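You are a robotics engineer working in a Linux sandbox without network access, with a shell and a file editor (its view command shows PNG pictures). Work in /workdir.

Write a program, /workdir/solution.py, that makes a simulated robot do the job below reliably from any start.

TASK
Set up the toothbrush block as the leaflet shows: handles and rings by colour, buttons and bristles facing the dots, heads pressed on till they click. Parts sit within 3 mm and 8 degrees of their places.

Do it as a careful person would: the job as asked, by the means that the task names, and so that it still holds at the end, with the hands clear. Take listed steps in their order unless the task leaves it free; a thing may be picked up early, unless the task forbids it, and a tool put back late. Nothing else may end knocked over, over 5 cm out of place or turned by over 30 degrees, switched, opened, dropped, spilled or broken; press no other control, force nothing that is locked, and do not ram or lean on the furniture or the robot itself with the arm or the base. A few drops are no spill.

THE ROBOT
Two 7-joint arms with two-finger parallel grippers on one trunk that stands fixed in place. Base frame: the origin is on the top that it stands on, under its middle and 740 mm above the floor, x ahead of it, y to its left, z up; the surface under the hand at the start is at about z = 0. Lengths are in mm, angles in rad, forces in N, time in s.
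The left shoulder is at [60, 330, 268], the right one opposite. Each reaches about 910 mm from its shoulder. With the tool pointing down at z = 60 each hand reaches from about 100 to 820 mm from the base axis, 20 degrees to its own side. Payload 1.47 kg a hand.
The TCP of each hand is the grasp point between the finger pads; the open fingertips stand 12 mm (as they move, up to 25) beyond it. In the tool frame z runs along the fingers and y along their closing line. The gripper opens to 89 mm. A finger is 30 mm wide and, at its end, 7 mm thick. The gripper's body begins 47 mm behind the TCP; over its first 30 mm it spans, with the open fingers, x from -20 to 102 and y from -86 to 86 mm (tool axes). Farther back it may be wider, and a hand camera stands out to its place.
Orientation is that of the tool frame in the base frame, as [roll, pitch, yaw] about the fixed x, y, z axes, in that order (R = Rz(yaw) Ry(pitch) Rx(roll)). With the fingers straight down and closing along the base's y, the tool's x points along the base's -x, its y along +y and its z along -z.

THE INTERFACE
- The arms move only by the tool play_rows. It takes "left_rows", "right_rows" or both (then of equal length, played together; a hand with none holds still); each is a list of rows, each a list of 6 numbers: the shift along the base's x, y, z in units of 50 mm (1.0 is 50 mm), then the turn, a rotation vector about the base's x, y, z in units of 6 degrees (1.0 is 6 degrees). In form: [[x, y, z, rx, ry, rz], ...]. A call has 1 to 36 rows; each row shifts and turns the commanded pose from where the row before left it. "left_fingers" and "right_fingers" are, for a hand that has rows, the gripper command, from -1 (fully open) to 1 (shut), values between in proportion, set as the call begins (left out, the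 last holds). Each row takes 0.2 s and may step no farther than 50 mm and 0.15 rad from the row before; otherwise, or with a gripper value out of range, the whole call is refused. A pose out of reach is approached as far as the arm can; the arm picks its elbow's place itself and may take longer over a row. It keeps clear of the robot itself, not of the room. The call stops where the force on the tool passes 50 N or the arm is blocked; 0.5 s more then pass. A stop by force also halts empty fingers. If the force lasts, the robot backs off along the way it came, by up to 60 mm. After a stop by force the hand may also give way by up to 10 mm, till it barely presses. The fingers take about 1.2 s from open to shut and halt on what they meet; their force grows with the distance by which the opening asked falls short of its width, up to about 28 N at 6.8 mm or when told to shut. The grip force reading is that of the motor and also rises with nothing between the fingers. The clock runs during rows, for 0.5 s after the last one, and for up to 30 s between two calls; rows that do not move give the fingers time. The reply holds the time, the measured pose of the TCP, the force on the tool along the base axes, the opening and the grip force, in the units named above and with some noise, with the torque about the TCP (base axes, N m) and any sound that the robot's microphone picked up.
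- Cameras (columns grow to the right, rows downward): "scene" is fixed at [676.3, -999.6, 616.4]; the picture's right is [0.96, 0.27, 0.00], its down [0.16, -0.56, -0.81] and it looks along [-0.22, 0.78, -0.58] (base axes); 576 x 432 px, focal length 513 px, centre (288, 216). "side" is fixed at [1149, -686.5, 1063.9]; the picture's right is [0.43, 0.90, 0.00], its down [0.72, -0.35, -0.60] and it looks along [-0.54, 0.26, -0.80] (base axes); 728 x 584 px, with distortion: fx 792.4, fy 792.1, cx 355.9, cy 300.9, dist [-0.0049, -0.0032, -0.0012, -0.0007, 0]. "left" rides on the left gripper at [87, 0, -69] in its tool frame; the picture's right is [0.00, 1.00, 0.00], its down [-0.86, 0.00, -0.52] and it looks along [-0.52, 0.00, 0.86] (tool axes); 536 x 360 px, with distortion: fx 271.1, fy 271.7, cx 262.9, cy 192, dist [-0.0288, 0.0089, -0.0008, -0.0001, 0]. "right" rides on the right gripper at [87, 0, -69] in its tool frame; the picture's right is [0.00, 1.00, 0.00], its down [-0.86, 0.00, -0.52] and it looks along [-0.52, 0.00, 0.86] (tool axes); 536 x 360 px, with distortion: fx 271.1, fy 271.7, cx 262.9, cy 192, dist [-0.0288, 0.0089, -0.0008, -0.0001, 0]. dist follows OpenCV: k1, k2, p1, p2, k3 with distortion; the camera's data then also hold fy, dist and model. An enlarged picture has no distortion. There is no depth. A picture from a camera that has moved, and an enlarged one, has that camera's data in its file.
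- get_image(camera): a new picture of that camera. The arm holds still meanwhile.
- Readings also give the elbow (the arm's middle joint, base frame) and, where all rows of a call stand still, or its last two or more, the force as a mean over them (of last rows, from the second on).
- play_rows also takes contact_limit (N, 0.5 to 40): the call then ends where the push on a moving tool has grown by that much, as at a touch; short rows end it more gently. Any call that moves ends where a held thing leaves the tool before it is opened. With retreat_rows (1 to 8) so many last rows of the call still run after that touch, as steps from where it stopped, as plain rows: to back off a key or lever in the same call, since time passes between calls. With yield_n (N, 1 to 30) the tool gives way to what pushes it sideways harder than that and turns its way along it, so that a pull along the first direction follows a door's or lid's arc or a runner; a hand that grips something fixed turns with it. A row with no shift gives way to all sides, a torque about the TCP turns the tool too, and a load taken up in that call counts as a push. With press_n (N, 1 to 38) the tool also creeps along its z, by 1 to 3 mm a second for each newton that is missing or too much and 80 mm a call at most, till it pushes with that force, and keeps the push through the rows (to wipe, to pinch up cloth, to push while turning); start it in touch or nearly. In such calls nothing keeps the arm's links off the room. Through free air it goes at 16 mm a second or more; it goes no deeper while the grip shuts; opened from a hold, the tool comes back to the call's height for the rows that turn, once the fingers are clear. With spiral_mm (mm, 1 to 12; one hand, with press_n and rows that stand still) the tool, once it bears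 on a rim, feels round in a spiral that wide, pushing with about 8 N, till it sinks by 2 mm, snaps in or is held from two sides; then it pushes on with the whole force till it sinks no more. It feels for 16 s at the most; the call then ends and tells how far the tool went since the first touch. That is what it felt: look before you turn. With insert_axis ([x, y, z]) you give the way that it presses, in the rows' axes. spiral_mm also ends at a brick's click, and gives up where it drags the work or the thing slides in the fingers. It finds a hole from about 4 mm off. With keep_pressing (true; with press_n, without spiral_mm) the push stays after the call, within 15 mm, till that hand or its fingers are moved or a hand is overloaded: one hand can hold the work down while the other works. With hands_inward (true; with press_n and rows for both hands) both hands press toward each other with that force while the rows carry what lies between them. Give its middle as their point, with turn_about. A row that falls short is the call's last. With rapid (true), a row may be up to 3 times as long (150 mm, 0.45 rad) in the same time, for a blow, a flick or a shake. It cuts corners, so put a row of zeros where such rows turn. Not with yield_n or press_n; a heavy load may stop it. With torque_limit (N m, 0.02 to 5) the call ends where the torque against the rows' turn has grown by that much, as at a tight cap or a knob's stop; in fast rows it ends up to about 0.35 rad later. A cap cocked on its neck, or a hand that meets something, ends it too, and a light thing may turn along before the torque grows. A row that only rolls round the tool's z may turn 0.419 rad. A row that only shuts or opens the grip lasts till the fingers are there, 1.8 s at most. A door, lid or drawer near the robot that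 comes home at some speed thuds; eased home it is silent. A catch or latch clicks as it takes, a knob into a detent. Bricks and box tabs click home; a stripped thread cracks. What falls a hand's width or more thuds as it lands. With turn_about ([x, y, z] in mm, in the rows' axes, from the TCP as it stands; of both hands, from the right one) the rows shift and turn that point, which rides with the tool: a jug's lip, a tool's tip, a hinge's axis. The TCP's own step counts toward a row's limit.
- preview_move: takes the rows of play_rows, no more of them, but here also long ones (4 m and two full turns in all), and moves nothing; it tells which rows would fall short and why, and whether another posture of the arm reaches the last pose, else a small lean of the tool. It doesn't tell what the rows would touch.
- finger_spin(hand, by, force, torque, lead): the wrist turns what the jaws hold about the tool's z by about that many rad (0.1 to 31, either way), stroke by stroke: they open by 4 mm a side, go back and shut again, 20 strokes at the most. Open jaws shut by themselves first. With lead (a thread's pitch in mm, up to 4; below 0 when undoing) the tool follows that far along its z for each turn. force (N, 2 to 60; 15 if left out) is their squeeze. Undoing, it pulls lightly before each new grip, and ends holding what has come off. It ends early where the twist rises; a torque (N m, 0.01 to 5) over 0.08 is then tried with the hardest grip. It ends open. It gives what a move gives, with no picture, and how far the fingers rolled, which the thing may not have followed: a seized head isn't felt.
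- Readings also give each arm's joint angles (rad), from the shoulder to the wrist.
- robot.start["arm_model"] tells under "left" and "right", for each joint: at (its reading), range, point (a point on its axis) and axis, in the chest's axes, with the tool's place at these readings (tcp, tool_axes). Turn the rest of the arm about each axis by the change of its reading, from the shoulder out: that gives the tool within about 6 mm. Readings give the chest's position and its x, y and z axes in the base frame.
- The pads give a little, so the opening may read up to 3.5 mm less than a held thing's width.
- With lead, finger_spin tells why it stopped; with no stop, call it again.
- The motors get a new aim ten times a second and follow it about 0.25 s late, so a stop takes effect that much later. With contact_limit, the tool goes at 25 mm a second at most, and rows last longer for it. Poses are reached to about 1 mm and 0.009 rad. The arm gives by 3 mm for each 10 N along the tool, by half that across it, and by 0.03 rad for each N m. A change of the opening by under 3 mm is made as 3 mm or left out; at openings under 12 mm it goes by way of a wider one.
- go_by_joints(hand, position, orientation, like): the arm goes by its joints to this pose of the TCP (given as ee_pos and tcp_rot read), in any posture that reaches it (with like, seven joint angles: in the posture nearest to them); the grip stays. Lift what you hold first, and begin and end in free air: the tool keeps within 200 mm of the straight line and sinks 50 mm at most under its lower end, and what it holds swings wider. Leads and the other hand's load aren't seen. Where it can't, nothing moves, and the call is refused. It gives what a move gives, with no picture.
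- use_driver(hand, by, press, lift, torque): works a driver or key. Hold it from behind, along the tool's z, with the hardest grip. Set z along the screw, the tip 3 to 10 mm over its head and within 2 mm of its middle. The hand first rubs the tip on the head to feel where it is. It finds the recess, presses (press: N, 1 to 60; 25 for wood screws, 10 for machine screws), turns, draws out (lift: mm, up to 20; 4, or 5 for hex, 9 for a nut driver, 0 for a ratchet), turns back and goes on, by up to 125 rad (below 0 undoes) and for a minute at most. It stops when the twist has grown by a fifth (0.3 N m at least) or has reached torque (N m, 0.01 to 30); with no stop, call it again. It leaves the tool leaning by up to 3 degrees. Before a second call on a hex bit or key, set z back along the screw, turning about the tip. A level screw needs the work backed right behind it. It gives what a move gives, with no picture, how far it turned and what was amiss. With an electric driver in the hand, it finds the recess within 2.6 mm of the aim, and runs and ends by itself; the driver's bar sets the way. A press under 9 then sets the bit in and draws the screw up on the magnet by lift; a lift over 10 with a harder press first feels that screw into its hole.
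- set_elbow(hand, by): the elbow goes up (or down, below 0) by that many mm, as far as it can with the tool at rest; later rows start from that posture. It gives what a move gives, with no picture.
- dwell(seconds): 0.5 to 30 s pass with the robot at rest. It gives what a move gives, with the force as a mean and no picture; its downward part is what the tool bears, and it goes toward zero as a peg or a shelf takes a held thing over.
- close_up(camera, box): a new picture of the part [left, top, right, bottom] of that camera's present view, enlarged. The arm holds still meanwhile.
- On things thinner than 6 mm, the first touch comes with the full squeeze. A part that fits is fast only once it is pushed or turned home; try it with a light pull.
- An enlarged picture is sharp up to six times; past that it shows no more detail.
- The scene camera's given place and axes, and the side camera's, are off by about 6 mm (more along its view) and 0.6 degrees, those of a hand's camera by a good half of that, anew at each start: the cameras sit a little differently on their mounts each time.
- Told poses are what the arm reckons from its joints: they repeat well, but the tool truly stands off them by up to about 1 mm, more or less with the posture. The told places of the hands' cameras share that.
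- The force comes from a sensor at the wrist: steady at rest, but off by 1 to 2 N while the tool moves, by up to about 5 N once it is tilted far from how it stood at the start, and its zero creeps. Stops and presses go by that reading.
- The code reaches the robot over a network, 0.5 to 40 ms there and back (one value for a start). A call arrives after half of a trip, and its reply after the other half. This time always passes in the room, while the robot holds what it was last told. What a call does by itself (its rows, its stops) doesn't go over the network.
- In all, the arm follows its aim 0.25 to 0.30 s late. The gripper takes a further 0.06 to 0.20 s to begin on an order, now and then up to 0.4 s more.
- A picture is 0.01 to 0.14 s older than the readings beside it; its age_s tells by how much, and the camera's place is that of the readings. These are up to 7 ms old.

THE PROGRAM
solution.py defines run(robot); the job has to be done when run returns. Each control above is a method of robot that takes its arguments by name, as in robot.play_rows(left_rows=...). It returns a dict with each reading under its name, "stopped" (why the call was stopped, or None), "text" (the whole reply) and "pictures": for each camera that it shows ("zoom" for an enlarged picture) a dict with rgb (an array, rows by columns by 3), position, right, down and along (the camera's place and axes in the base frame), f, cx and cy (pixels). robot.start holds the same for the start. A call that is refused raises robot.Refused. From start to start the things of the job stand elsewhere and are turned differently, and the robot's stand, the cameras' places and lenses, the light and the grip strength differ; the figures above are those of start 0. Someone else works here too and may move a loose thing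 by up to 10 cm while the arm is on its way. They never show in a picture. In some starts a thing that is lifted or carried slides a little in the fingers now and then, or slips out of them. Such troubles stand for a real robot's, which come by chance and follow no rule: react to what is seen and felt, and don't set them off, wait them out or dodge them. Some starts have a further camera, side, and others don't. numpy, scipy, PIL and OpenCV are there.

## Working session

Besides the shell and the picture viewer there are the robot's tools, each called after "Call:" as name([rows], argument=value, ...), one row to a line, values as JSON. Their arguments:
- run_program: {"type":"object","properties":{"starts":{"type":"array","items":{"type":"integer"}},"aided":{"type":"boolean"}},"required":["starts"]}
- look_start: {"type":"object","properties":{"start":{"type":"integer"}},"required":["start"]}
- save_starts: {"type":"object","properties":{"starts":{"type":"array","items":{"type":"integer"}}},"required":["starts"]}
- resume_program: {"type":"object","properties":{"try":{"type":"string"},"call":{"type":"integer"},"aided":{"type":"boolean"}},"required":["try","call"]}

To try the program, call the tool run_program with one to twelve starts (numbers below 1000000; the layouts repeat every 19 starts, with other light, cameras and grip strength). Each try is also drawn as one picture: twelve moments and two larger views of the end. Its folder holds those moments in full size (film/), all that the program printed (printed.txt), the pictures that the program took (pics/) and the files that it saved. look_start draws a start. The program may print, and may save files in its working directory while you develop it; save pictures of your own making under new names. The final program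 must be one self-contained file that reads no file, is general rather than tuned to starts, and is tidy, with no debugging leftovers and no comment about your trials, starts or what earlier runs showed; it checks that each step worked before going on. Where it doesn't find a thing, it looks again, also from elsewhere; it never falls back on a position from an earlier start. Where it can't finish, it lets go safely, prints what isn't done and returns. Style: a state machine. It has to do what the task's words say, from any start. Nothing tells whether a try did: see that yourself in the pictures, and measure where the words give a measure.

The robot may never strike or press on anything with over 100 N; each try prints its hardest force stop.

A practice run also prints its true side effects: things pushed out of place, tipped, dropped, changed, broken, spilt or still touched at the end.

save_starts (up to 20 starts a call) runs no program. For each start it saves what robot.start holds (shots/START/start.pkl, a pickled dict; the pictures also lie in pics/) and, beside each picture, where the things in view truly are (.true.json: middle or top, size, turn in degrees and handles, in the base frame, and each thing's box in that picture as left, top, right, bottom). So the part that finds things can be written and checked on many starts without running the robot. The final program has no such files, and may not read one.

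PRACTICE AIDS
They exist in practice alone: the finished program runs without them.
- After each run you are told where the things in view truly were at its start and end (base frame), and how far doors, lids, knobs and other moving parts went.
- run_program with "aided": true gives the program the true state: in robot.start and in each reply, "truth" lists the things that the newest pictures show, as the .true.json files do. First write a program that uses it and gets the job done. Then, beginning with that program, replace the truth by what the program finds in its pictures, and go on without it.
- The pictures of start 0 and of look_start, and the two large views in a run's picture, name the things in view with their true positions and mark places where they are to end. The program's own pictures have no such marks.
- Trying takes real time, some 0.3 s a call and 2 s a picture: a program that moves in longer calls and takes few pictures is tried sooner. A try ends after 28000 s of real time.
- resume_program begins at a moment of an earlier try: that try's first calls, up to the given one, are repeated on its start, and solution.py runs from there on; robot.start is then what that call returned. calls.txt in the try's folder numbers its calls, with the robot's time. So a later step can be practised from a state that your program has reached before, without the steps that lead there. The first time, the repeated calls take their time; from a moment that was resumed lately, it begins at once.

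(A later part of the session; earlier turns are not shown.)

```bash
cd /workdir && cat src/g_job.py
```

```text
# --------------------------------------------------------------------------- the job

SHOULDER, COLLAR_TOP, CLICK_TRAVEL, COVER_FOOT = 132.0, 137.5, 13.5, 35.0
PRESS_OPENING = 32.0


class State(enum.Enum):
    ORIENT = "orient"
    SURVEY = "survey"
    MEASURE = "measure"
    PLAN = "make_plan"
    PICK = "pick"
    PLACE = "place"
    PRESS = "press"
    REVIEW = "review"
    RECOVER = "recover"
    FINISH = "finish"
    END = None


class Job:
    """The state machine.  Each state is a method that returns the next state, or raises a Setback."""

    def __init__(self, robot):
        self.robot = robot
        self.leaflet, self.block, self.rack = Thing("leaflet", LEAFLET), Thing("block", BLOCK), Thing("rack", RACK)
        holes = {name: frame((x, 0, HOLE_FLOOR)) for name, (x, _) in HOLES.items()}
        handles = [Thing(f"{colour} handle", HANDLE, colour, self.block, holes[colour]) for colour in ("teal", "pink")]
        rings = [Thing(f"{on.colour} ring", RING, on.colour, on, frame(UP * SHOULDER)) for on in handles]
        self.heads = [Thing(f"{on.colour} brush's head", HEAD, "", on, frame(UP * COLLAR_TOP)) for on in handles]
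        covers = [Thing(f"{on.base.colour} brush's cover", COVER, "", on, frame(UP * COVER_FOOT)) for on in self.heads]
        others = [Thing(name, kind, "", self.block, holes[name]) for name, kind in (("tube", TUBE), ("beaker", BEAKER))]
        self.parts = handles + rings + self.heads + covers + others
        self.arms = [Arm(robot, name) for name in HANDS]
        self.room = Room(self.arms, [self.leaflet, self.block, self.rack, *self.parts])
        self.eyes, self.planner = Eyes(robot, self.room), Planner(self.room)
        self.part = self.plan = self.arm = None
        self.setbacks = 0

    def run(self):
        state = State.ORIENT
        while state is not State.END:
            try:
                state = getattr(self, state.value)()
            except (Setback, self.robot.Refused) as trouble:
                print(f"{state.name}: {trouble}")
                if isinstance(trouble, Lost):
                    self.forget(trouble.thing)
                elif state in (State.PICK, State.PLACE):
                    self.planner.failed.append(self.plan)
                self.setbacks += 1
                state = State.END if state is State.FINISH else State.RECOVER if self.setbacks < 10 else State.FINISH
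        undone = [part.name for part in self.parts if not part.done]
        print("Not done: " + ", ".join(undone) if undone else "The block is set up.")

    def forget(self, thing):
        """Marks a thing as still to be found, and with a part all that was set on it."""
        for part in self.parts:
            if part.done and part.base is thing is not self.block:
                self.forget(part)
        if thing.pose is not None:
            thing.last_seen, thing.pose, thing.done = thing.pose, None, False

    def take_up(self, *things):
        """Chooses the arm that is nearer to the things, with a liking for one whose camera is calibrated."""
        def reach(arm):
            return max(length((thing.middle() - arm.chain.shoulder)[:2]) for thing in things) - 120 * arm.calibrated
        return self.use(min(self.arms, key=reach))

    def use(self, arm):
        self.arm = arm
        if not arm.calibrated:
            self.eyes.calibrate(arm, self.block)
        return arm

    def orient(self):
        """Raises the hands over all that stands on the table, and finds the leaflet and the block."""
        for arm in self.arms:
            arm.shift(UP * max(350 - arm.pose[2, 3], 2))
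            if self.setbacks:
                self.room.follow(arm, np.append(arm.joints[:6], wrapped(arm.joints[6] + 1.8, 5.6)))
        views = self.eyes.fixed() + [self.eyes.wide(arm) for arm in self.arms]
        for thing in (self.leaflet, self.block):
            if thing.pose is None:
                self.eyes.spot_large(thing, views)
            if thing.pose is None:
                raise Setback(f"the {thing.name} is not in sight")
        self.room.fence(self.leaflet)
        self.room.choose_rests()
        for arm in self.arms:
            arm.calibrated = False
        self.reseat()
        self.take_up(self.block)
        self.reseat()
        return State.SURVEY

    def reseat(self):
        """What stands in the block has gone along with it."""
        for part in self.parts:
            if part.done:
                part.pose = part.base.pose @ part.seat

    def survey(self):
        """Looks for every part whose place is not known: where it was, at its seat, and then all over the table."""
        for part in self.parts:
            if part.pose is None and part.last_seen is not None:
                self.look_at(part, [part.last_seen] + ([part.base.pose @ part.seat] if part.attempts and part.base.pose is not None else []))
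        missing = sorted((part for part in self.parts if part.pose is None), key=lambda part: part.kind is HEAD)
        if missing:
            near = self.block.pose if missing[0].last_seen is None else missing[0].last_seen
            for count, arm in enumerate(self.eyes.lookouts(near[:3, 3] * (1, 1, 0))):
                view = self.eyes.wide(arm)
                for (kind, _), (*alike,) in itertools.groupby(missing, lambda part: (part.kind, part.colour)):
                    if count < 4 and alike[0].last_seen is None:
                        self.eyes.spot_parts(arm, view, alike, standing(kind, RACK_TOP * (kind is HEAD)))
                        continue
                    for level in (0, RACK_TOP, BLOCK_TOP):
                        self.eyes.spot_parts(arm, view, alike, raised(standing(kind) + fallen(kind), level))
                missing = [part for part in missing if part.pose is None]
                if not missing:
                    break
            else:
                self.setbacks += 2
                raise Setback("not found: " + ", ".join(part.name for part in missing))
        if self.rack.pose is None:
            self.eyes.spot_rack(self.take_up(*self.heads), self.rack, self.heads)
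        self.room.choose_rests()
        return State.MEASURE

    def look_at(self, part, poses):
        """Gives a part the first of the poses at which the pictures show it."""
        for pose in poses:
            part.pose = pose
            try:
                part.pose = self.eyes.confirm(self.take_up(part), part)
                return
            except Lost:
                part.pose = None

    def measure(self):
        """Measures the part that the leaflet names next, and decides what it still needs."""
        part = self.part = next((part for part in self.parts if not part.done), None)
        if part is None:
            return State.REVIEW
        pose, goal = self.eyes.measure(self.take_up(part, part.base), part), part.base.pose @ part.seat
        part.pose = settled(part, pose)
        miss = apply(pose, UP * part.kind.height / 2) - apply(goal, UP * part.kind.height / 2)
        turn = abs(wrapped(yaw_of(pose) - yaw_of(self.block.pose), part.kind.period)) if part.kind.period else 0
        if length(miss[:2]) < 5 and miss[2] < -4:
            raise Lost(part)
        if part.kind is HEAD:
            in_place = length(miss[:2]) < 5 and miss[2] < CLICK_TRAVEL + 3 and (part.clicked or turn < 6 * DEG)
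        else:
            in_place = length(miss) < 2.8 and turn < 4 * DEG and tilt_of(pose) < 7 * DEG
        if not in_place:
            part.attempts += 1
            return State.PLAN if part.attempts < 10 else State.FINISH
        if part.kind is HEAD and not part.clicked:
            return State.PRESS
        part.done, self.setbacks, self.planner.failed = True, 0, []
        return State.MEASURE

    def make_plan(self):
        """Plans to take the part to its place or, failing that, to where it can be taken better."""
        spots, plans = self.planner.free_spots(self.part, self.block, self.leaflet), []
        for arm in (self.arm, self.room.other(self.arm)):
            if not plans or plans[0].cost > 5:
                plan = self.planner.to_seat(arm, self.part) or self.planner.to_table(arm, self.part, spots)
                plans += [plan] * bool(plan)
        if not plans:
            raise Setback(f"there is no way to take the {self.part.name}")
        self.plan = min(plans, key=lambda plan: plan.cost + 1.5 * (plan.arm is not self.arm))
        self.use(self.plan.arm)
        return State.PICK

    def pick(self):
        arm, part, plan = self.arm, self.part, self.plan
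        self.room.travel(arm, plan.over_part)
        over = arm.pose
        arm.fingers(plan.opening)
        self.eyes.touch_up(arm, part)
        tips = carried((part.pose @ plan.grip)[None], finger_balls(plan.opening))[0]
        arm.glide(raised(part.pose @ plan.grip, part.corners()[:, 2].max() + 14 - tips[:, 2].min()), contact_limit=10)
        self.eyes.touch_up(arm, part)
        tool = part.pose @ plan.grip
        arm.glide(raised(tool, arm.pose[2, 3] - tool[2, 3]))
        arm.glide(raised(tool, 4), step=3, contact_limit=5)
        arm.home_in(np.zeros(3), tool[:3, 3] + 3 * UP, 0.6)
        arm.move(raised(tool, -1), step=0.6, contact_limit=3)
        load_pose = inverse(arm.pose) @ part.pose
        arm.fingers(0)
        if abs(arm.opening - plan.hold.width) > 5:
            raise Setback(f"the fingers closed to {arm.opening} mm on the {part.name}")
        arm.load, arm.load_pose, part.last_seen = part, load_pose, part.pose
        arm.glide(raised(arm.pose, LIFT_OFF + 4), step=4)
        arm.glide(shifted(arm.pose, (over - arm.pose)[:3, 3]))
        return State.PLACE

    def place(self):
        arm, part, plan = self.arm, self.part, self.plan
        self.room.travel(arm, plan.over_goal)
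        if plan.base:
            self.insert()
        else:
            self.set_down(plan.goal)
        self.let_go()
        return State.MEASURE

    def insert(self):
        """Lines the held part up over its seat by sight and lowers it till it bears."""
        arm, lead, plan = self.arm, self.part.kind.lead, self.plan
        self.line_up(lead + 25)
        self.line_up(lead + 4)
        for aside in [np.zeros(3), np.zeros(3), *circle(1.2, 0, 5)]:
            foot = apply(arm.pose, arm.load_pose[:3, 3])
            over = foot[2] - plan.goal[2, 3]
            arm.home_in(arm.load_pose[:3, 3], plan.goal[:3, 3] + aside + over * UP, 0.35)
            arm.shift(-UP * (over + 4), step=1.0, contact_limit=4)
            short = apply(arm.pose, arm.load_pose[:3, 3])[2] - plan.goal[2, 3]
            if short < 2.5:
                return
            arm.shift(2.5 * UP)
            self.eyes.see_load(arm, plan.base, plan.goal[:3, 3] + lead * UP, True)
        raise Setback(f"the {self.part.name} does not go into its seat")

    def line_up(self, height):
        arm, plan = self.arm, self.plan
        arm.glide(raised(plan.goal, height) @ inverse(arm.load_pose), contact_limit=8)
        self.eyes.see_load(arm, plan.base, plan.goal[:3, 3] + self.part.kind.lead * UP, False)

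    def set_down(self, goal):
        arm = self.arm
        arm.glide(raised(goal, 30) @ inverse(arm.load_pose), contact_limit=8)
        self.eyes.see_load(arm, None, goal[:3, 3], False)
        arm.move(raised(goal, 8) @ inverse(arm.load_pose), step=3, contact_limit=4)
        arm.shift(-14 * UP, step=0.8, contact_limit=3)

    def let_go(self):
        """Opens the fingers and lifts the hand clear of what stands below it."""
        arm = self.arm
        if arm.load:
            arm.load.pose, arm.load = arm.pose @ arm.load_pose, None
        arm.fingers(max(arm.opening, self.plan.opening if self.plan else 0))
        tops = [CRUISE] + [part.corners()[:, 2].max() + 25 for part in self.parts if part.pose is not None]
        tips = carried(arm.pose[None], finger_balls(arm.opening))[0]
        if (rise := max(tops) + 6 - tips[:, 2].min()) > 0:
            arm.shift(UP * min(rise, 25), step=4)
            arm.shift(UP * max(rise - 25, 1))
        arm.fingers(FULL_OPENING)

    def press(self):
        """Pushes a head down with the palm, harder each time, till it clicks."""
        arm, head = self.arm, self.part
        home, over = self.planner.to_press(arm, head)
        self.room.travel(arm, over)
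        arm.fingers(PRESS_OPENING)
        self.eyes.touch_up(arm, head)
        home[:2, 3] = head.pose[:2, 3]
        arm.glide(raised(home, arm.pose[2, 3] - home[2, 3]))
        arm.glide(raised(home, CLICK_TRAVEL + 8), contact_limit=6)
        for force in (12, 20, 27, 33, 38, 38):
            arm.home_in(np.zeros(3), np.append(home[:2, 3], arm.pose[2, 3]), 0.5)
            arm.shift(-UP * (arm.pose[2, 3] - home[2, 3] + 2), step=1.2, contact_limit=3)
            arm.play(np.zeros((8, 6)), press_n=force)
            head.clicked = "heard" in arm.reply
            arm.shift(3 * UP)
            if head.clicked:
                break
        else:
            raise Setback(f"the {head.name} does not click")
        head.pose = raised(head.pose, (head.base.pose @ head.seat - head.pose)[2, 3])
        self.let_go()
        return State.MEASURE

    def review(self):
        """Makes sure that every thing still is where it was last measured."""
        self.eyes.confirm(self.take_up(self.block), self.block)
        for part in self.parts:
            if part.pose is not None:
                try:
                    self.eyes.confirm(self.take_up(part), part)
                except Lost:
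                    self.forget(part)
        return State.FINISH if all(part.done for part in self.parts) else State.SURVEY

    def recover(self):
        """Puts back what the hand still holds, gets it clear and takes stock."""
        if self.arm is not None:
            arm = self.arm
            if arm.load:
                arm.fingers(0)
                if arm.opening < 2.5:
                    arm.load.pose = arm.pose @ arm.load_pose
                    self.forget(arm.load)
                    arm.load = None
                else:
                    arm.shift(UP * max(CRUISE + 60 - arm.load.lowest(arm.pose @ arm.load_pose), 1))
                    self.room.travel(arm, self.plan.over_part)
                    self.set_down(arm.load.last_seen)
            self.let_go()
        oriented = self.block.pose is not None and any(arm.calibrated for arm in self.arms)
        return State.REVIEW if oriented else State.ORIENT

    def finish(self):
        self.recover()
        return State.END


def run(robot):
    Job(robot).run()
```

```bash
cd /workdir && cat src/c_vision.py src/e_eyes.py
```

```text
# --------------------------------------------------------------------------- pictures

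PAINTS = ("teal", "pink", "green", "blue", "grey", "cool", "plain", "dark", "light")


def ramp(values, none, full):
    return np.clip((values - none) / (full - none), 0, 1)


class View:
    """A picture without distortion, with its camera's pose and the solids of the hand that shows in it."""

    def __init__(self, picture, mount=np.eye(4), opening=None):
        self.rgb = np.ascontiguousarray(picture["rgb"])
        self.focus = np.array([picture["f"], picture.get("fy", picture["f"])])
        self.centre = np.array([picture["cx"], picture["cy"]]) - 0.5
        self.size = np.array(self.rgb.shape[1::-1])
        if "dist" in picture:
            matrix = np.vstack([np.column_stack([np.diag(self.focus), self.centre]), UP])
            maps = cv2.initUndistortRectifyMap(matrix, np.array(picture["dist"], float), None, matrix,
                                               self.size.tolist(), cv2.CV_32FC1)
            self.rgb = cv2.remap(self.rgb, *maps, cv2.INTER_LINEAR, borderMode=cv2.BORDER_REPLICATE)
        axes = np.column_stack([picture[axis] for axis in ("right", "down", "along")])
        self.told = frame(picture["position"], Rotation.from_matrix(axes).as_rotvec())
        self.pose = self.told @ mount
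        self.tool = self.told @ inverse(LENS)
        self.fingers = [] if opening is None else [solid.at(self.tool) for solid in finger_solids(opening)]

    @property
    def eye(self):
        return self.pose[:3, 3]

    def project(self, points):
        seen = (points - self.eye) @ self.pose[:3, :3]
        return self.centre + self.focus * seen[..., :2] / np.maximum(seen[..., 2:], 1)

    def scale(self, point):
        """Pixels a millimetre."""
        return self.focus[0] / max((point - self.eye) @ self.pose[:3, 2], 30)

    def frames(self, pixels, border=3):
        return np.all((pixels > border) & (pixels < self.size - 1 - border), axis=-1)

    def sees(self, points, blockers=()):
        seen = self.frames(self.project(points))
        for solid in [*self.fingers, *blockers]:
            seen &= ~solid.hides(self.eye, points)
        return seen

    def in_front(self, blockers, point, radius):
        """Those of the solids that stand near the sight line to a point."""
        line = np.linspace(self.eye, point, 24)
        return [solid for solid in blockers if solid.distance(line).min() < radius + 15]

    def tones(self):
        return cv2.GaussianBlur(np.log(self.rgb.astype(np.float32) + 25), (0, 0), 0.8)

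    def paints(self):
        """One map for each of PAINTS; a step of 1 is a clear one, and above 0.5 a pixel may have that paint."""
        red, green, blue = np.moveaxis(np.log(cv2.GaussianBlur(self.rgb.astype(np.float32), (0, 0), 0.7) + 8), 2, 0)
        redder, yellower, warmth, light = red - green, green - blue, red - blue, (red + green + blue) / 3
        darker = (cv2.blur(light, (91, 91)) - light) / 0.3
        return np.dstack([
            ramp(-redder, -0.05, 0.3) * ramp(yellower + 0.5 * redder, 0.4, 0.15) * ramp(yellower, -0.1, -0.02),
            ramp(redder - yellower, 0.1, 0.3),
            ramp(-redder, 0.03, 0.2) * ramp(yellower + 0.35 * redder, -0.03, 0.06),
            ramp(-warmth, -0.14, 0.1) * ramp(redder, -0.6, -0.4),
            ramp(np.abs(warmth - 0.05), 0.4, 0.2) * ramp(np.percentile(red[::4, ::4], 75) - red, 0.1, 0.35),
            (0.48 - np.clip(warmth, -0.3, 0.8)) / 0.3,
            -np.abs(redder) / 0.3,
            0.5 + darker,
            0.5 - darker]).astype(np.float32)

    def spots(self, pixels):
        """Rows and columns of the pixels nearest to these places."""
        places = np.clip(np.rint(pixels), 0, self.size - 1).astype(int)
        return places[..., 1], places[..., 0]


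class Outline:
    """The edges of a thing that a view would show if it had a given pose."""

    def __init__(self, thing, pose, view, blockers=None, most=400):
        kind = thing.kind
        chosen, bounding = kind.showing(apply(inverse(pose), view.eye))
        points = apply(pose, kind.edges[chosen, 0])
        kept = np.arange(len(chosen)) if blockers is None else np.flatnonzero(view.sees(points, blockers))
        self.share = len(kept) / max(len(chosen), 1)
        kept = kept[np.linspace(0, len(kept) - 1, min(most, len(kept))).astype(int)]
        edges = kind.edges[chosen[kept]] @ pose[:3, :3].T
        self.view, self.points, self.bounding = view, points[kept], bounding[kept]
        self.owners = kind.owners[chosen[kept]]
        self.paints = np.array([thing.paint(piece.paint) for piece in kind.pieces])[self.owners]
        self.scale = view.scale(apply(pose, UP * kind.height / 2))
        self.pixels = view.project(self.points)
        across = unit(view.project(self.points + 0.1 * edges[:, 1]) - self.pixels)[:, ::-1] * (1, -1)
        outward = view.project(self.points + 0.1 * (edges[:, 2] + edges[:, 3])) - self.pixels
        self.normals = across * np.where(np.sum(across * outward, 1) < 0, -1, 1)[:, None]

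    def slopes(self, ways, pivot):
        """Pixels that each edge moves along its normal when the thing moves in each of the ways."""
        moves = ways[:, None, :3] + np.cross(ways[:, None, 3:], self.points - pivot)
        return 100 * np.sum((self.view.project(self.points + 0.01 * moves) - self.pixels) * self.normals, 2).T

    def support(self, slack, shifts=np.zeros((1, 3))):
        """How well the picture bears out each edge (-1 to 1) within a slack in mm, for each shift of the thing."""
        view, reach = self.view, self.normals * max(1.6, slack * self.scale)
        pixels = view.project(self.points + shifts[:, None])
        inside, outside = view.spots(pixels - reach), view.spots(pixels + reach)
        painted = np.clip(view.paints[(*inside, self.paints)] - view.paints[(*outside, self.paints)], -1, 1)
        contrast = np.minimum(np.abs(view.tones[inside] - view.tones[outside]).sum(-1) / 0.4, 1)
        return np.where(self.bounding, 0.75 * painted + 0.25 * contrast, 0.4 * contrast) * view.frames(pixels)

    def offsets(self, slack):
        """Pixels along each edge's normal to the nearest clear step in the picture, and how clear that is."""
        if not len(self.points):
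            return np.zeros((2, 0))
        reach = max(2.0, slack * self.scale)
        steps = np.arange(-np.ceil(reach) - 2, np.ceil(reach) + 2.1, 0.5)
        places = (self.pixels[:, None] + steps[:, None] * self.normals[:, None]).astype(np.float32)
        along = (self.normals[:, None, ::-1] * (1.5, -1.5)).astype(np.float32)
        tones = sum(cv2.remap(self.view.tones, places + side * along, None, cv2.INTER_LINEAR,
                              borderMode=cv2.BORDER_REPLICATE) for side in (-1, 0, 1)) / 3
        slope = length(tones[:, 4:] - tones[:, :-4]) / 2
        before, here, after, steps = slope[:, :-2], slope[:, 1:-1], slope[:, 2:], steps[3:-3]
        worth = ((here >= before) & (here > after)) * np.sqrt(here) * np.exp(-0.7 * (steps / reach) ** 2)
        best = np.arange(len(worth)), worth.argmax(1)
        fine = 0.25 * (after[best] - before[best]) / np.maximum(2 * here[best] - before[best] - after[best], 1e-6)
        return steps[best[1]] + np.clip(fine, -0.5, 0.5), ramp(here[best], 0.012, 0.05) * (worth[best] > 0)


# --------------------------------------------------------------------------- fitting shapes to pictures

@dataclass
class Fit:
    pose: np.ndarray
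    sharp: float    # the share of the outline that lies on edges of the picture
    painted: float  # how well the colours agree
    share: float    # the share of the outline that is in sight
    evidence: float  # the count of edges that speak for the pose, less those against it

    @property
    def worth(self):
        return self.sharp + self.painted


def freedom(shifts, turns=()):
    """Ways in which a pose may be off, as rows of shift and turn, each as long as that error is likely to be."""
    return np.array([(*shift, 0, 0, 0) for shift in shifts] + [(0, 0, 0, *turn) for turn in turns], float)


ON_TABLE = freedom([(10, 0, 0), (0, 10, 0), (0, 0, 0.3)], [(0, 0, 0.1)])
TIPPING = freedom([(10, 0, 0), (0, 10, 0), (0, 0, 0.3)], 0.1 * np.eye(3))
ANY_WAY = freedom(10 * np.eye(3), 0.15 * np.eye(3))


def nudged(pose, change, pivot):
    return frame(pivot + change[:3], change[3:]) @ frame(-pivot) @ pose


def grid(first, second, reach, step):
    counts = np.arange(-round(reach / step), round(reach / step) + 1) * step
    return (counts[:, None, None] * unit(first) + counts[:, None] * unit(second)).reshape(-1, 3)


def outlines(thing, pose, views, blockers, most=400, biases=None):
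    """A thing's outline in each view.  A bias is the shift by which one view disagrees with the others."""
    middle, radius = apply(pose, UP * thing.kind.height / 2), np.hypot(thing.kind.height / 2, thing.kind.radius)
    return [Outline(thing, shifted(pose, bias), view, view.in_front(blockers, middle, radius), most)
            for view, bias in zip(views, np.zeros((len(views), 3)) if biases is None else biases)]


def slide(thing, pose, views, blockers, ways, reach):
    """The best pose among shifts along the first two ways, from coarse to fine."""
    while reach > 1.2:
        step = max(reach / 7, 0.5)
        shifts = grid(ways[0, :3], ways[1, :3], reach, step)
        support = np.hstack([line.support(step, shifts) for line in outlines(thing, pose, views, blockers, 150)])
        worth = support.sum(1) / max(support.shape[1], 1) - 0.02 * length(shifts) / reach
        pose, reach = shifted(pose, shifts[worth.argmax()]), 1.5 * step
    return pose


def fit(thing, pose, views, blockers=(), ways=ON_TABLE, reach=8.0, slacks=(2, 1.4, 1, 0.7, 0.45, 0.3)):
    """The better of the fits from the pose that is expected and from the likeliest one within reach."""
    likeliest = slide(thing, pose, views, blockers, ways, reach)
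    starts = [likeliest] + [pose] * bool(length((likeliest - pose)[:3, 3]) > 1)
    return max((refine(thing, start, views, blockers, ways, slacks) for start in starts), key=lambda seen: seen.evidence)


def refine(thing, pose, views, blockers, ways, slacks):
    """Draws a thing's outline onto the edges in the views."""
    wobble = 0.25 * (len(views) > 1)
    used = np.zeros(len(ways) + 3 * len(views))
    biases = used[len(ways):].reshape(-1, 3)
    for slack in slacks:
        lines = outlines(thing, pose, views, blockers, biases=wobble * biases)
        pivot = apply(pose, UP * thing.kind.height / 2)
        slopes = np.hstack([np.vstack([line.slopes(ways, pivot) for line in lines]),
                            block_diag(*(line.slopes(freedom(wobble * np.eye(3)), pivot) for line in lines))])
        offsets, clear = np.hstack([line.offsets(slack) for line in lines])
        spread = np.hstack([np.full(len(line.points), max(0.6, 0.3 * slack * line.scale)) for line in lines])
        change = np.zeros(len(used))
        for widen in (3, 2, 1, 1):
            weights = 0.15 * clear / (1 + ((offsets - slopes @ change) / (widen * spread)) ** 2) ** 2
            change = np.linalg.solve(slopes.T * weights @ slopes + np.eye(len(used)), slopes.T * weights @ offsets - used)
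        used += change
        pose = nudged(pose, change[:len(ways)] @ ways, pivot)
    return judge(pose, outlines(thing, pose, views, blockers, biases=wobble * biases))


def judge(pose, lines):
    sharp = painted = count = 0
    for line in lines:
        offsets, clear = line.offsets(0.6)
        sharp += clear * (np.abs(offsets) < max(1.0, 0.35 * line.scale)) @ line.bounding
        painted += np.maximum(line.support(1.0), line.support(2.6))[0] @ line.bounding
        count += line.bounding.sum()
    return Fit(pose, sharp / max(count, 12), painted / max(count, 12), max(line.share for line in lines),
               sharp + painted - 0.9 * count)


def attitudes(kind, pose):
    """Poses of a part that a coarse look cannot tell from this one."""
    if kind is RING:
        middle = frame(apply(pose, UP * kind.height / 2))
        tilts = range(18, 91, 18) if pose[2, 3] < 2 * BLOCK_TOP else ()
        tips = [np.zeros(3)] + [tip for tilt in tilts for tip in circle(tilt * DEG, 0, 6 + tilt // 6)]
        return [middle @ frame(turn=tip) @ frame(-UP * kind.height / 2) for tip in tips]
    return [spun(pose, turn) for turn in np.arange(0, kind.period or DEG, 9 * DEG)]


def likely_attitudes(thing, pose, views, blockers, shifts):
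    """Up to three unlike attitudes that the pictures bear out best, each with the best of the shifts."""
    poses = np.array(attitudes(thing.kind, pose))
    counts = np.zeros((len(poses), len(shifts)))
    for row, turned in zip(counts, poses):
        for line in outlines(thing, turned, views, blockers):
            row += (line.support(1.0, shifts) - 0.3) @ line.bounding
    chosen = []
    for index in np.argsort(-counts.max(1)):
        if all(length(turn_between(other, poses[index])) > 25 * DEG for other in chosen):
            chosen.append(shifted(poses[index], shifts[counts[index].argmax()]))
    return chosen[:3]


def recognise(thing, pose, views, blockers=(), ways=ON_TABLE, reach=10.0, expected=()):
    """Fits a part whose attitude is not yet known.  With several views, it may lie anywhere along the first one."""
    if len(views) == 1:
        pose, shifts = fit(thing, pose, views, blockers, ways[:2], reach).pose, grid(*np.eye(3)[:2], 3, 1)
    else:
        shifts = np.arange(-reach, reach + 1)[:, None] * unit(apply(pose, UP * thing.kind.height / 2) - views[0].eye)
    starts = [pose, *expected, *likely_attitudes(thing, pose, views, blockers, shifts)]
    return max((fit(thing, start, views, blockers, ways, 0) for start in starts), key=lambda seen: seen.evidence)


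def search(thing, view, stances, blockers=(), most=3):
    """The likeliest poses of a thing in a whole picture.  A stance is a pose at the origin that it may have.

    An outline counts for more the better it is borne out on all of its sides, and for less
    where a thing behind it may be what the picture shows.
    """
    kind, tile = thing.kind, 100.0
    cells = grid(*np.eye(3)[:2], tile / 2, kind.grain)
    tiles = grid(*np.eye(3)[:2], 9 * tile, tile)
    tiles = tiles[(tiles[:, 0] >= -tile) & view.frames(view.project(tiles + UP * kind.height / 2), -60)]
    marked = view.paints[..., thing.paint(kind.mark[0])] > 0.5
    found = []
    for middle in tiles:
        spots, backed = {}, {}
        for stance in stances:
            mark = apply(stance, kind.mark[1])
            if (height := round(mark[2])) not in spots:
                pixels = view.project(middle + cells + UP * height)
                spots[height] = shifts = cells[marked[view.spots(pixels)] & view.frames(pixels)]
                if len(shifts):
                    rays = middle + shifts + UP * height - view.eye
                    seen, free = view.sees(view.eye + [rays, rays * view.eye[2] / (view.eye[2] - height)], blockers)
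                    spots[height], backed[height] = shifts[seen], ~free[seen]
            if len(shifts := spots[height]):
                pose = shifted(stance, middle - mark * (1, 1, 0))
                line = Outline(thing, pose, view, most=70)
                sides = np.maximum(line.normals @ circle(1, 0, 8)[:, :2].T, 0) ** 2 * line.bounding[:, None]
                support = line.support(0.8 * kind.grain, shifts) @ sides / np.maximum(sides.sum(0), 2)
                support = (support.mean(1) + support.min(1)) / 2 - 0.15 * backed[height]
                found.append((support.max(), shifted(pose, shifts[support.argmax()])))
    best = []
    for support, pose in sorted(found, key=lambda entry: -entry[0]):
        ends = apply(pose, [kind.mark[1], (0, 0, 0)])
        if support > 0.22 and all(length(ends - apply(other, [kind.mark[1], (0, 0, 0)])).max() > 20 for _, other in best):
            best.append((support, pose))
            if len(best) == most:
                break
    return best


def standing(kind, height=0.0):
    step = min(2.2 * kind.grain / kind.radius, np.pi / 4) if kind.radius > 20 else FULL_TURN
    return [upright(0, 0, height, yaw) for yaw in np.arange(0, kind.period or 1e-3, step)]


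def fallen(kind):
    """The stances of a part that lies on its side or stands on its head."""
    centred, resting = frame(-UP * kind.height / 2), kind.solids[0].half[0]
    ways = circle(np.pi / 2, 0, 8 + int(1.6 * kind.height / kind.grain))
    lying = [spun(frame(UP * resting, way) @ centred, azimuth_of(way)) for way in ways]
    return lying + [frame(UP * kind.height, (np.pi, 0, 0))] * (kind in (COVER, BEAKER))


def settled(thing, pose):
    """A measured pose without the slight tilt and height that are only noise."""
    middle, half = apply(pose, UP * thing.kind.height / 2), thing.kind.height / 2
    if tilt_of(pose) > (9 if thing.kind is RING else 4) * DEG:
        return pose
    level = min((0, HOLE_FLOOR, RACK_TOP, BLOCK_TOP), key=lambda z: abs(middle[2] - half - z))
    return upright(*middle[:2], level if abs(middle[2] - half - level) < 2.5 else middle[2] - half, yaw_of(pose))


# --------------------------------------------------------------------------- looking

def in_sight(tools, points, blockers, opening):
    """Which of the points (m, 3) a hand's camera sees from each tool pose (n, 4, 4)."""
    local = (points - tools[:, None, :3, 3]) @ tools[:, :3, :3]
    x, y, z = np.moveaxis(apply(inverse(LENS), local), -1, 0)
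    seen = (np.abs(x) < 0.88 * z) & (np.abs(y) < 0.56 * z)
    for solid in finger_solids(opening):
        seen &= ~solid.hides(LENS[:3, 3], local)
    for solid in blockers:
        rows, columns = np.nonzero(seen)
        seen[rows, columns] = ~solid.hides((tools @ LENS)[rows, :3, 3], points[columns])
    return seen


class Eyes:
    """Takes the hands' cameras to where they see the things, and measures the things."""

    def __init__(self, robot, room):
        self.robot, self.room = robot, room

    def fixed(self):
        cameras = [camera for camera in self.robot.start["pictures"] if camera not in HANDS]
        return [View(self.robot.get_image(camera=camera)["pictures"][camera]) for camera in cameras]

    def wide(self, arm):
        time.sleep(0.3)
        return View(self.robot.get_image(camera=arm.name)["pictures"][arm.name], arm.mount, arm.opening)

    def zoom(self, arm, points, margin):
        """An enlarged picture of the points, with a margin in mm round them."""
        picture = self.robot.start["pictures"][arm.name]
        size = np.array(picture["rgb"].shape[1::-1])
        seen = apply(inverse(arm.pose @ LENS @ arm.mount), points)
        pixels = picture["f"] * np.vstack([(seen[:, :2] + side) / np.maximum(seen[:, 2:], 20) for side in (-margin, margin)])
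        pixels = np.clip(pixels + (picture["cx"], picture["cy"]), 0, size)
        half = size / 2 * np.clip((np.ptp(pixels, axis=0) / size).max(), 1 / 6, 0.95)
        middle = np.clip((pixels.min(0) + pixels.max(0)) / 2, half, size - half)
        time.sleep(0.3)
        reply = self.robot.close_up(camera=arm.name, box=np.hstack([middle - half, middle + half]).tolist())
        return View(reply["pictures"]["zoom"], arm.mount, arm.opening)

    def face(self, arm, thing, earlier=(), toward=(), elevation=55 * DEG):
        """Takes a camera to where it sees a thing, from another side than the earlier views or from a given one."""
        middle, tools, costs = thing.middle(), [], []
        sides = np.array([azimuth_of(view.eye - middle) for view in earlier])
        for azimuth, steep, height, aside in itertools.product(
                np.arange(0, 360, 15) * DEG, np.array([33, 45, 56, 68]) * DEG, (280, 350, 430), (0, -0.55, 0.55)):
            eye = middle + (height - middle[2]) * (UP + np.array([np.cos(azimuth), np.sin(azimuth), 0]) / np.tan(steep))
            tool = tool_down(azimuth + aside)
            tools.append(shifted(tool, eye - apply(tool, LENS[:3, 3])))
            costs.append(length(eye - middle) / 200 + 1.5 * abs(steep - elevation) + 0.5 * abs(aside)
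                         + 3 * min((wrapped(azimuth - side) ** 2 for side in toward), default=0)
                         + np.sum(np.maximum(2.0 - np.abs(wrapped(azimuth - sides)), 0) ** 2))
        tools, solids = np.array(tools), self.room.solids(arm, [thing, arm.load])
        costs = np.array(costs) + 6 * (1 - in_sight(tools, thing.corners(), solids, arm.opening).mean(1))
        self.go_to_cheapest(arm, *self.room.stations(arm, tools), costs)

    def go_to_cheapest(self, arm, postures, usable, costs):
        costs = costs + 0.1 * length(postures - arm.joints)
        self.room.travel(arm, *postures[usable][np.argsort(costs[usable])][:8])

    def calibrate(self, arm, block):
        """Finds how a hand's camera sits on its mount, from views of the block from several sides."""
        views, blockers = [], self.room.solids(arm, [block])
        for _ in range(4):
            self.face(arm, block, views, elevation=68 * DEG)
            views.append(self.zoom(arm, block.corners(), 15 if views else 45))
            seen = fit(block, block.pose, views[-1:], blockers, reach=35, slacks=(4, 3, 2))
            if seen.painted < 0.45:
                raise Lost(block)
            block.pose = seen.pose
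        poses = [fit(block, block.pose, [view], blockers, ANY_WAY, reach=20, slacks=(3, 2, 1.4, 1, 0.7, 0.5)).pose
                 for view in views]
        lines = [Outline(block, pose, view, blockers, 60) for pose, view in zip(poses, views)]

        def misses(values):
            found = [values[:6] / (40, 40, 40, 0.07, 0.07, 0.07)]
            for pose, line in zip(poses, lines):
                line.view.pose = line.view.told @ frame(values[:3], values[3:6])
                points = apply(upright(*values[6:8], 0, values[8]) @ inverse(pose), line.points)
                found.append((line.view.project(points) - line.pixels).ravel() / line.scale / 30)
            return np.hstack(found)

        best = least_squares(misses, [*np.zeros(6), *block.pose[:2, 3], yaw_of(block.pose)], x_scale="jac")
        if np.sqrt(np.mean(best.fun[6:] ** 2)) * 30 > 1.2:
            raise Setback("the views of the block do not agree")
        arm.mount, arm.calibrated = frame(best.x[:3], best.x[3:6]), True
        block.pose = upright(*best.x[6:8], 0, best.x[8])

    def spot_large(self, thing, views):
        """Finds the leaflet or the block in whole pictures."""
        stances = [pose for pose in standing(thing.kind) if thing.kind is BLOCK or pose[0, 1] > -0.2]
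        blockers = [solid for other in self.room.things for solid in other.solids()]
        fits = [fit(thing, pose, [view], reach=12, slacks=(6, 4, 3, 2))
                for view in views for _, pose in search(thing, view, stances, blockers)]
        fits = [seen for seen in fits if seen.share > 0.45 and seen.worth > 1.36]
        if fits:
            thing.pose = max(fits, key=lambda seen: seen.worth + 0.5 * seen.share).pose

    def spot_parts(self, arm, view, alike, stances):
        """Looks for parts that look alike in a whole picture, and makes sure of each in an enlarged one."""
        wanted = [part for part in alike if part.pose is None]
        for _, pose in search(alike[0], view, stances, self.room.solids(arm), 4) if wanted else ():
            part, blockers = wanted[0], self.room.solids(arm)
            close = self.zoom(arm, apply(pose, part.kind.corners), 14)
            seen = recognise(part, pose, [close], blockers, TIPPING if part.kind is RING or tilt_of(pose) else ON_TABLE)
            middle = apply(seen.pose, UP * part.kind.height / 2)
            if (seen.share > 0.6 and seen.worth > (1.4 if part.kind is RING else 1.2)
                    and all(solid.distance(middle) > 2 for solid in blockers)):
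                wanted.pop(0).pose = seen.pose
                if not wanted:
                    return

    def spot_rack(self, arm, rack, heads):
        """The rack runs on from the two heads on its first pegs, one way or the other."""
        ends = [head.pose[:3, 3] for head in heads]
        if abs(length(ends[1] - ends[0]) - 50) < 6:
            guesses = [upright(*a[:2], 0, azimuth_of(b - a)) for a, b in (ends, ends[::-1])]
            self.face(arm, heads[0], toward=yaw_of(guesses[0]) + np.array([-0.5, 0.5]) * np.pi, elevation=68 * DEG)
            view, blockers = self.wide(arm), self.room.solids(arm)
            rack.pose = max((fit(rack, guess, [view], blockers, reach=0) for guess in guesses), key=lambda seen: seen.sharp).pose

    def measure(self, arm, thing):
        """The pose of a part as seen from two sides, and for a handle also from the side of its button."""
        blockers, expected, views, seen = self.room.solids(arm, [thing]), [thing.pose], [], None
        self.face(arm, thing)
        while True:
            views.append(self.zoom(arm, thing.corners(), 16))
            seen = recognise(thing, thing.pose, views, blockers, ANY_WAY if seen else TIPPING,
                             2 if len(views) > 2 else 16, expected)
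            if seen.worth < 0.85:
                raise Lost(thing)
            thing.pose, front = seen.pose, azimuth_of(-seen.pose[:3, 1])
            askew = min(abs(wrapped(azimuth_of(view.eye - thing.middle()) - front)) for view in views)
            if len(views) == 1:
                self.face(arm, thing, views)
            elif thing.kind is HANDLE and askew > 35 * DEG and len(views) < 5:
                self.face(arm, thing, toward=[front], elevation=40 * DEG)
            else:
                return seen.pose

    def touch_up(self, arm, thing):
        """Corrects a thing's place from where the camera is now."""
        view = self.zoom(arm, thing.corners(), 10)
        seen = fit(thing, thing.pose, [view], self.room.solids(arm, [thing]), ON_TABLE[:2], 6)
        if seen.share > 0.4:
            if seen.worth < 0.85 or length(seen.pose[:3, 3] - thing.pose[:3, 3]) > 5:
                raise Lost(thing)
            thing.pose = seen.pose

    def see_load(self, arm, base, mouth, felt):
        """Finds how a held part sits in the fingers and, in the same picture, where its base is."""
        part = arm.load
        part.pose = arm.pose @ arm.load_pose
        views = [self.zoom(arm, np.array([part.pose[:3, 3], mouth, mouth - 25 * UP]), 2 * part.kind.radius)]
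        if part.kind is not RING:
            views.append(self.zoom(arm, np.vstack([part.corners(), mouth]), 12))
        (ahead, across, _), axis = arm.pose[:3, :3].T, part.pose[:3, 2]
        slip, drift = (0.02, 1.0) if felt else (3.0, 0.03)
        ways = freedom([across, slip * axis, drift * unit(np.cross(across, axis))], [0.01 * across, 0.003 * ahead, 0.004 * axis])
        seen = fit(part, part.pose, views, self.room.solids(arm, [part, base]), ways, 2 if felt else min(part.kind.height / 3, 16))
        if seen.sharp > 0.3:
            part.pose, arm.load_pose = seen.pose, inverse(arm.pose) @ seen.pose
        if base:
            seen = fit(base, base.pose, views, self.room.solids(arm, [base]), ON_TABLE[:2] / 10, 4)
            if seen.share > 0.15 and seen.sharp < 0.3:
                raise Lost(base)
            if seen.share > 0.08:
                base.pose = seen.pose

    def confirm(self, arm, thing):
        """Makes sure that a thing still is where it was; looks from up to three sides."""
        blockers, views = self.room.solids(arm, [thing]), []
        in_view = in_sight(arm.pose[None], thing.corners(), blockers, arm.opening).mean() >= 0.5
        for _ in range(3):
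            if views or not in_view or length((arm.pose @ LENS)[:3, 3] - thing.middle()) > 450:
                self.face(arm, thing, views)
            views.append(self.zoom(arm, thing.corners(), 12))
            seen = fit(thing, thing.pose, views[-1:], blockers, reach=4)
            if seen.worth > 1.05:
                return seen.pose
        raise Lost(thing)

    def lookouts(self, near):
        """Goes from one place to the next that shows most of the table not yet seen; yields the arm that looks."""
        cells = grid(*np.eye(3)[:2], 900, 60) + 15 * UP
        shoulders = np.array([arm.chain.shoulder for arm in self.room.arms])
        cells = cells[(cells[:, 0] > -70) & (length(cells[:, None, :2] - shoulders[:, :2]).min(1) < 800)]
        wanted = np.exp(-length(cells - near) / 250)
        for _ in range(14):
            offers = []
            for arm in self.room.arms:
                places = np.vstack([circle(radius, 340, count, *arm.chain.shoulder[:2])
                                    for radius, count in ((250, 10), (390, 14), (530, 18))])
                tools = np.array([shifted(tool_down(azimuth), place) for place in places[places[:, 0] > 40]
                                  for azimuth in np.arange(0, 360, 45) * DEG])
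                postures, usable = self.room.stations(arm, tools)
                clear = ramp(length(cells - (tools @ LENS)[:, None, :3, 3]), 800, 520) * usable[:, None]
                clear[usable] *= in_sight(tools[usable], cells, self.room.solids(arm), arm.opening)
                offers.append(((clear @ wanted).max() * (1 if arm.calibrated else 0.4), arm, postures, usable, clear))
            gain, arm, postures, usable, clear = max(offers, key=lambda offer: offer[0])
            self.go_to_cheapest(arm, postures, usable, -5 * clear @ wanted / gain)
            wanted *= 1 - 0.85 * clear[np.argmin(length(postures - arm.joints))]
            yield arm
```

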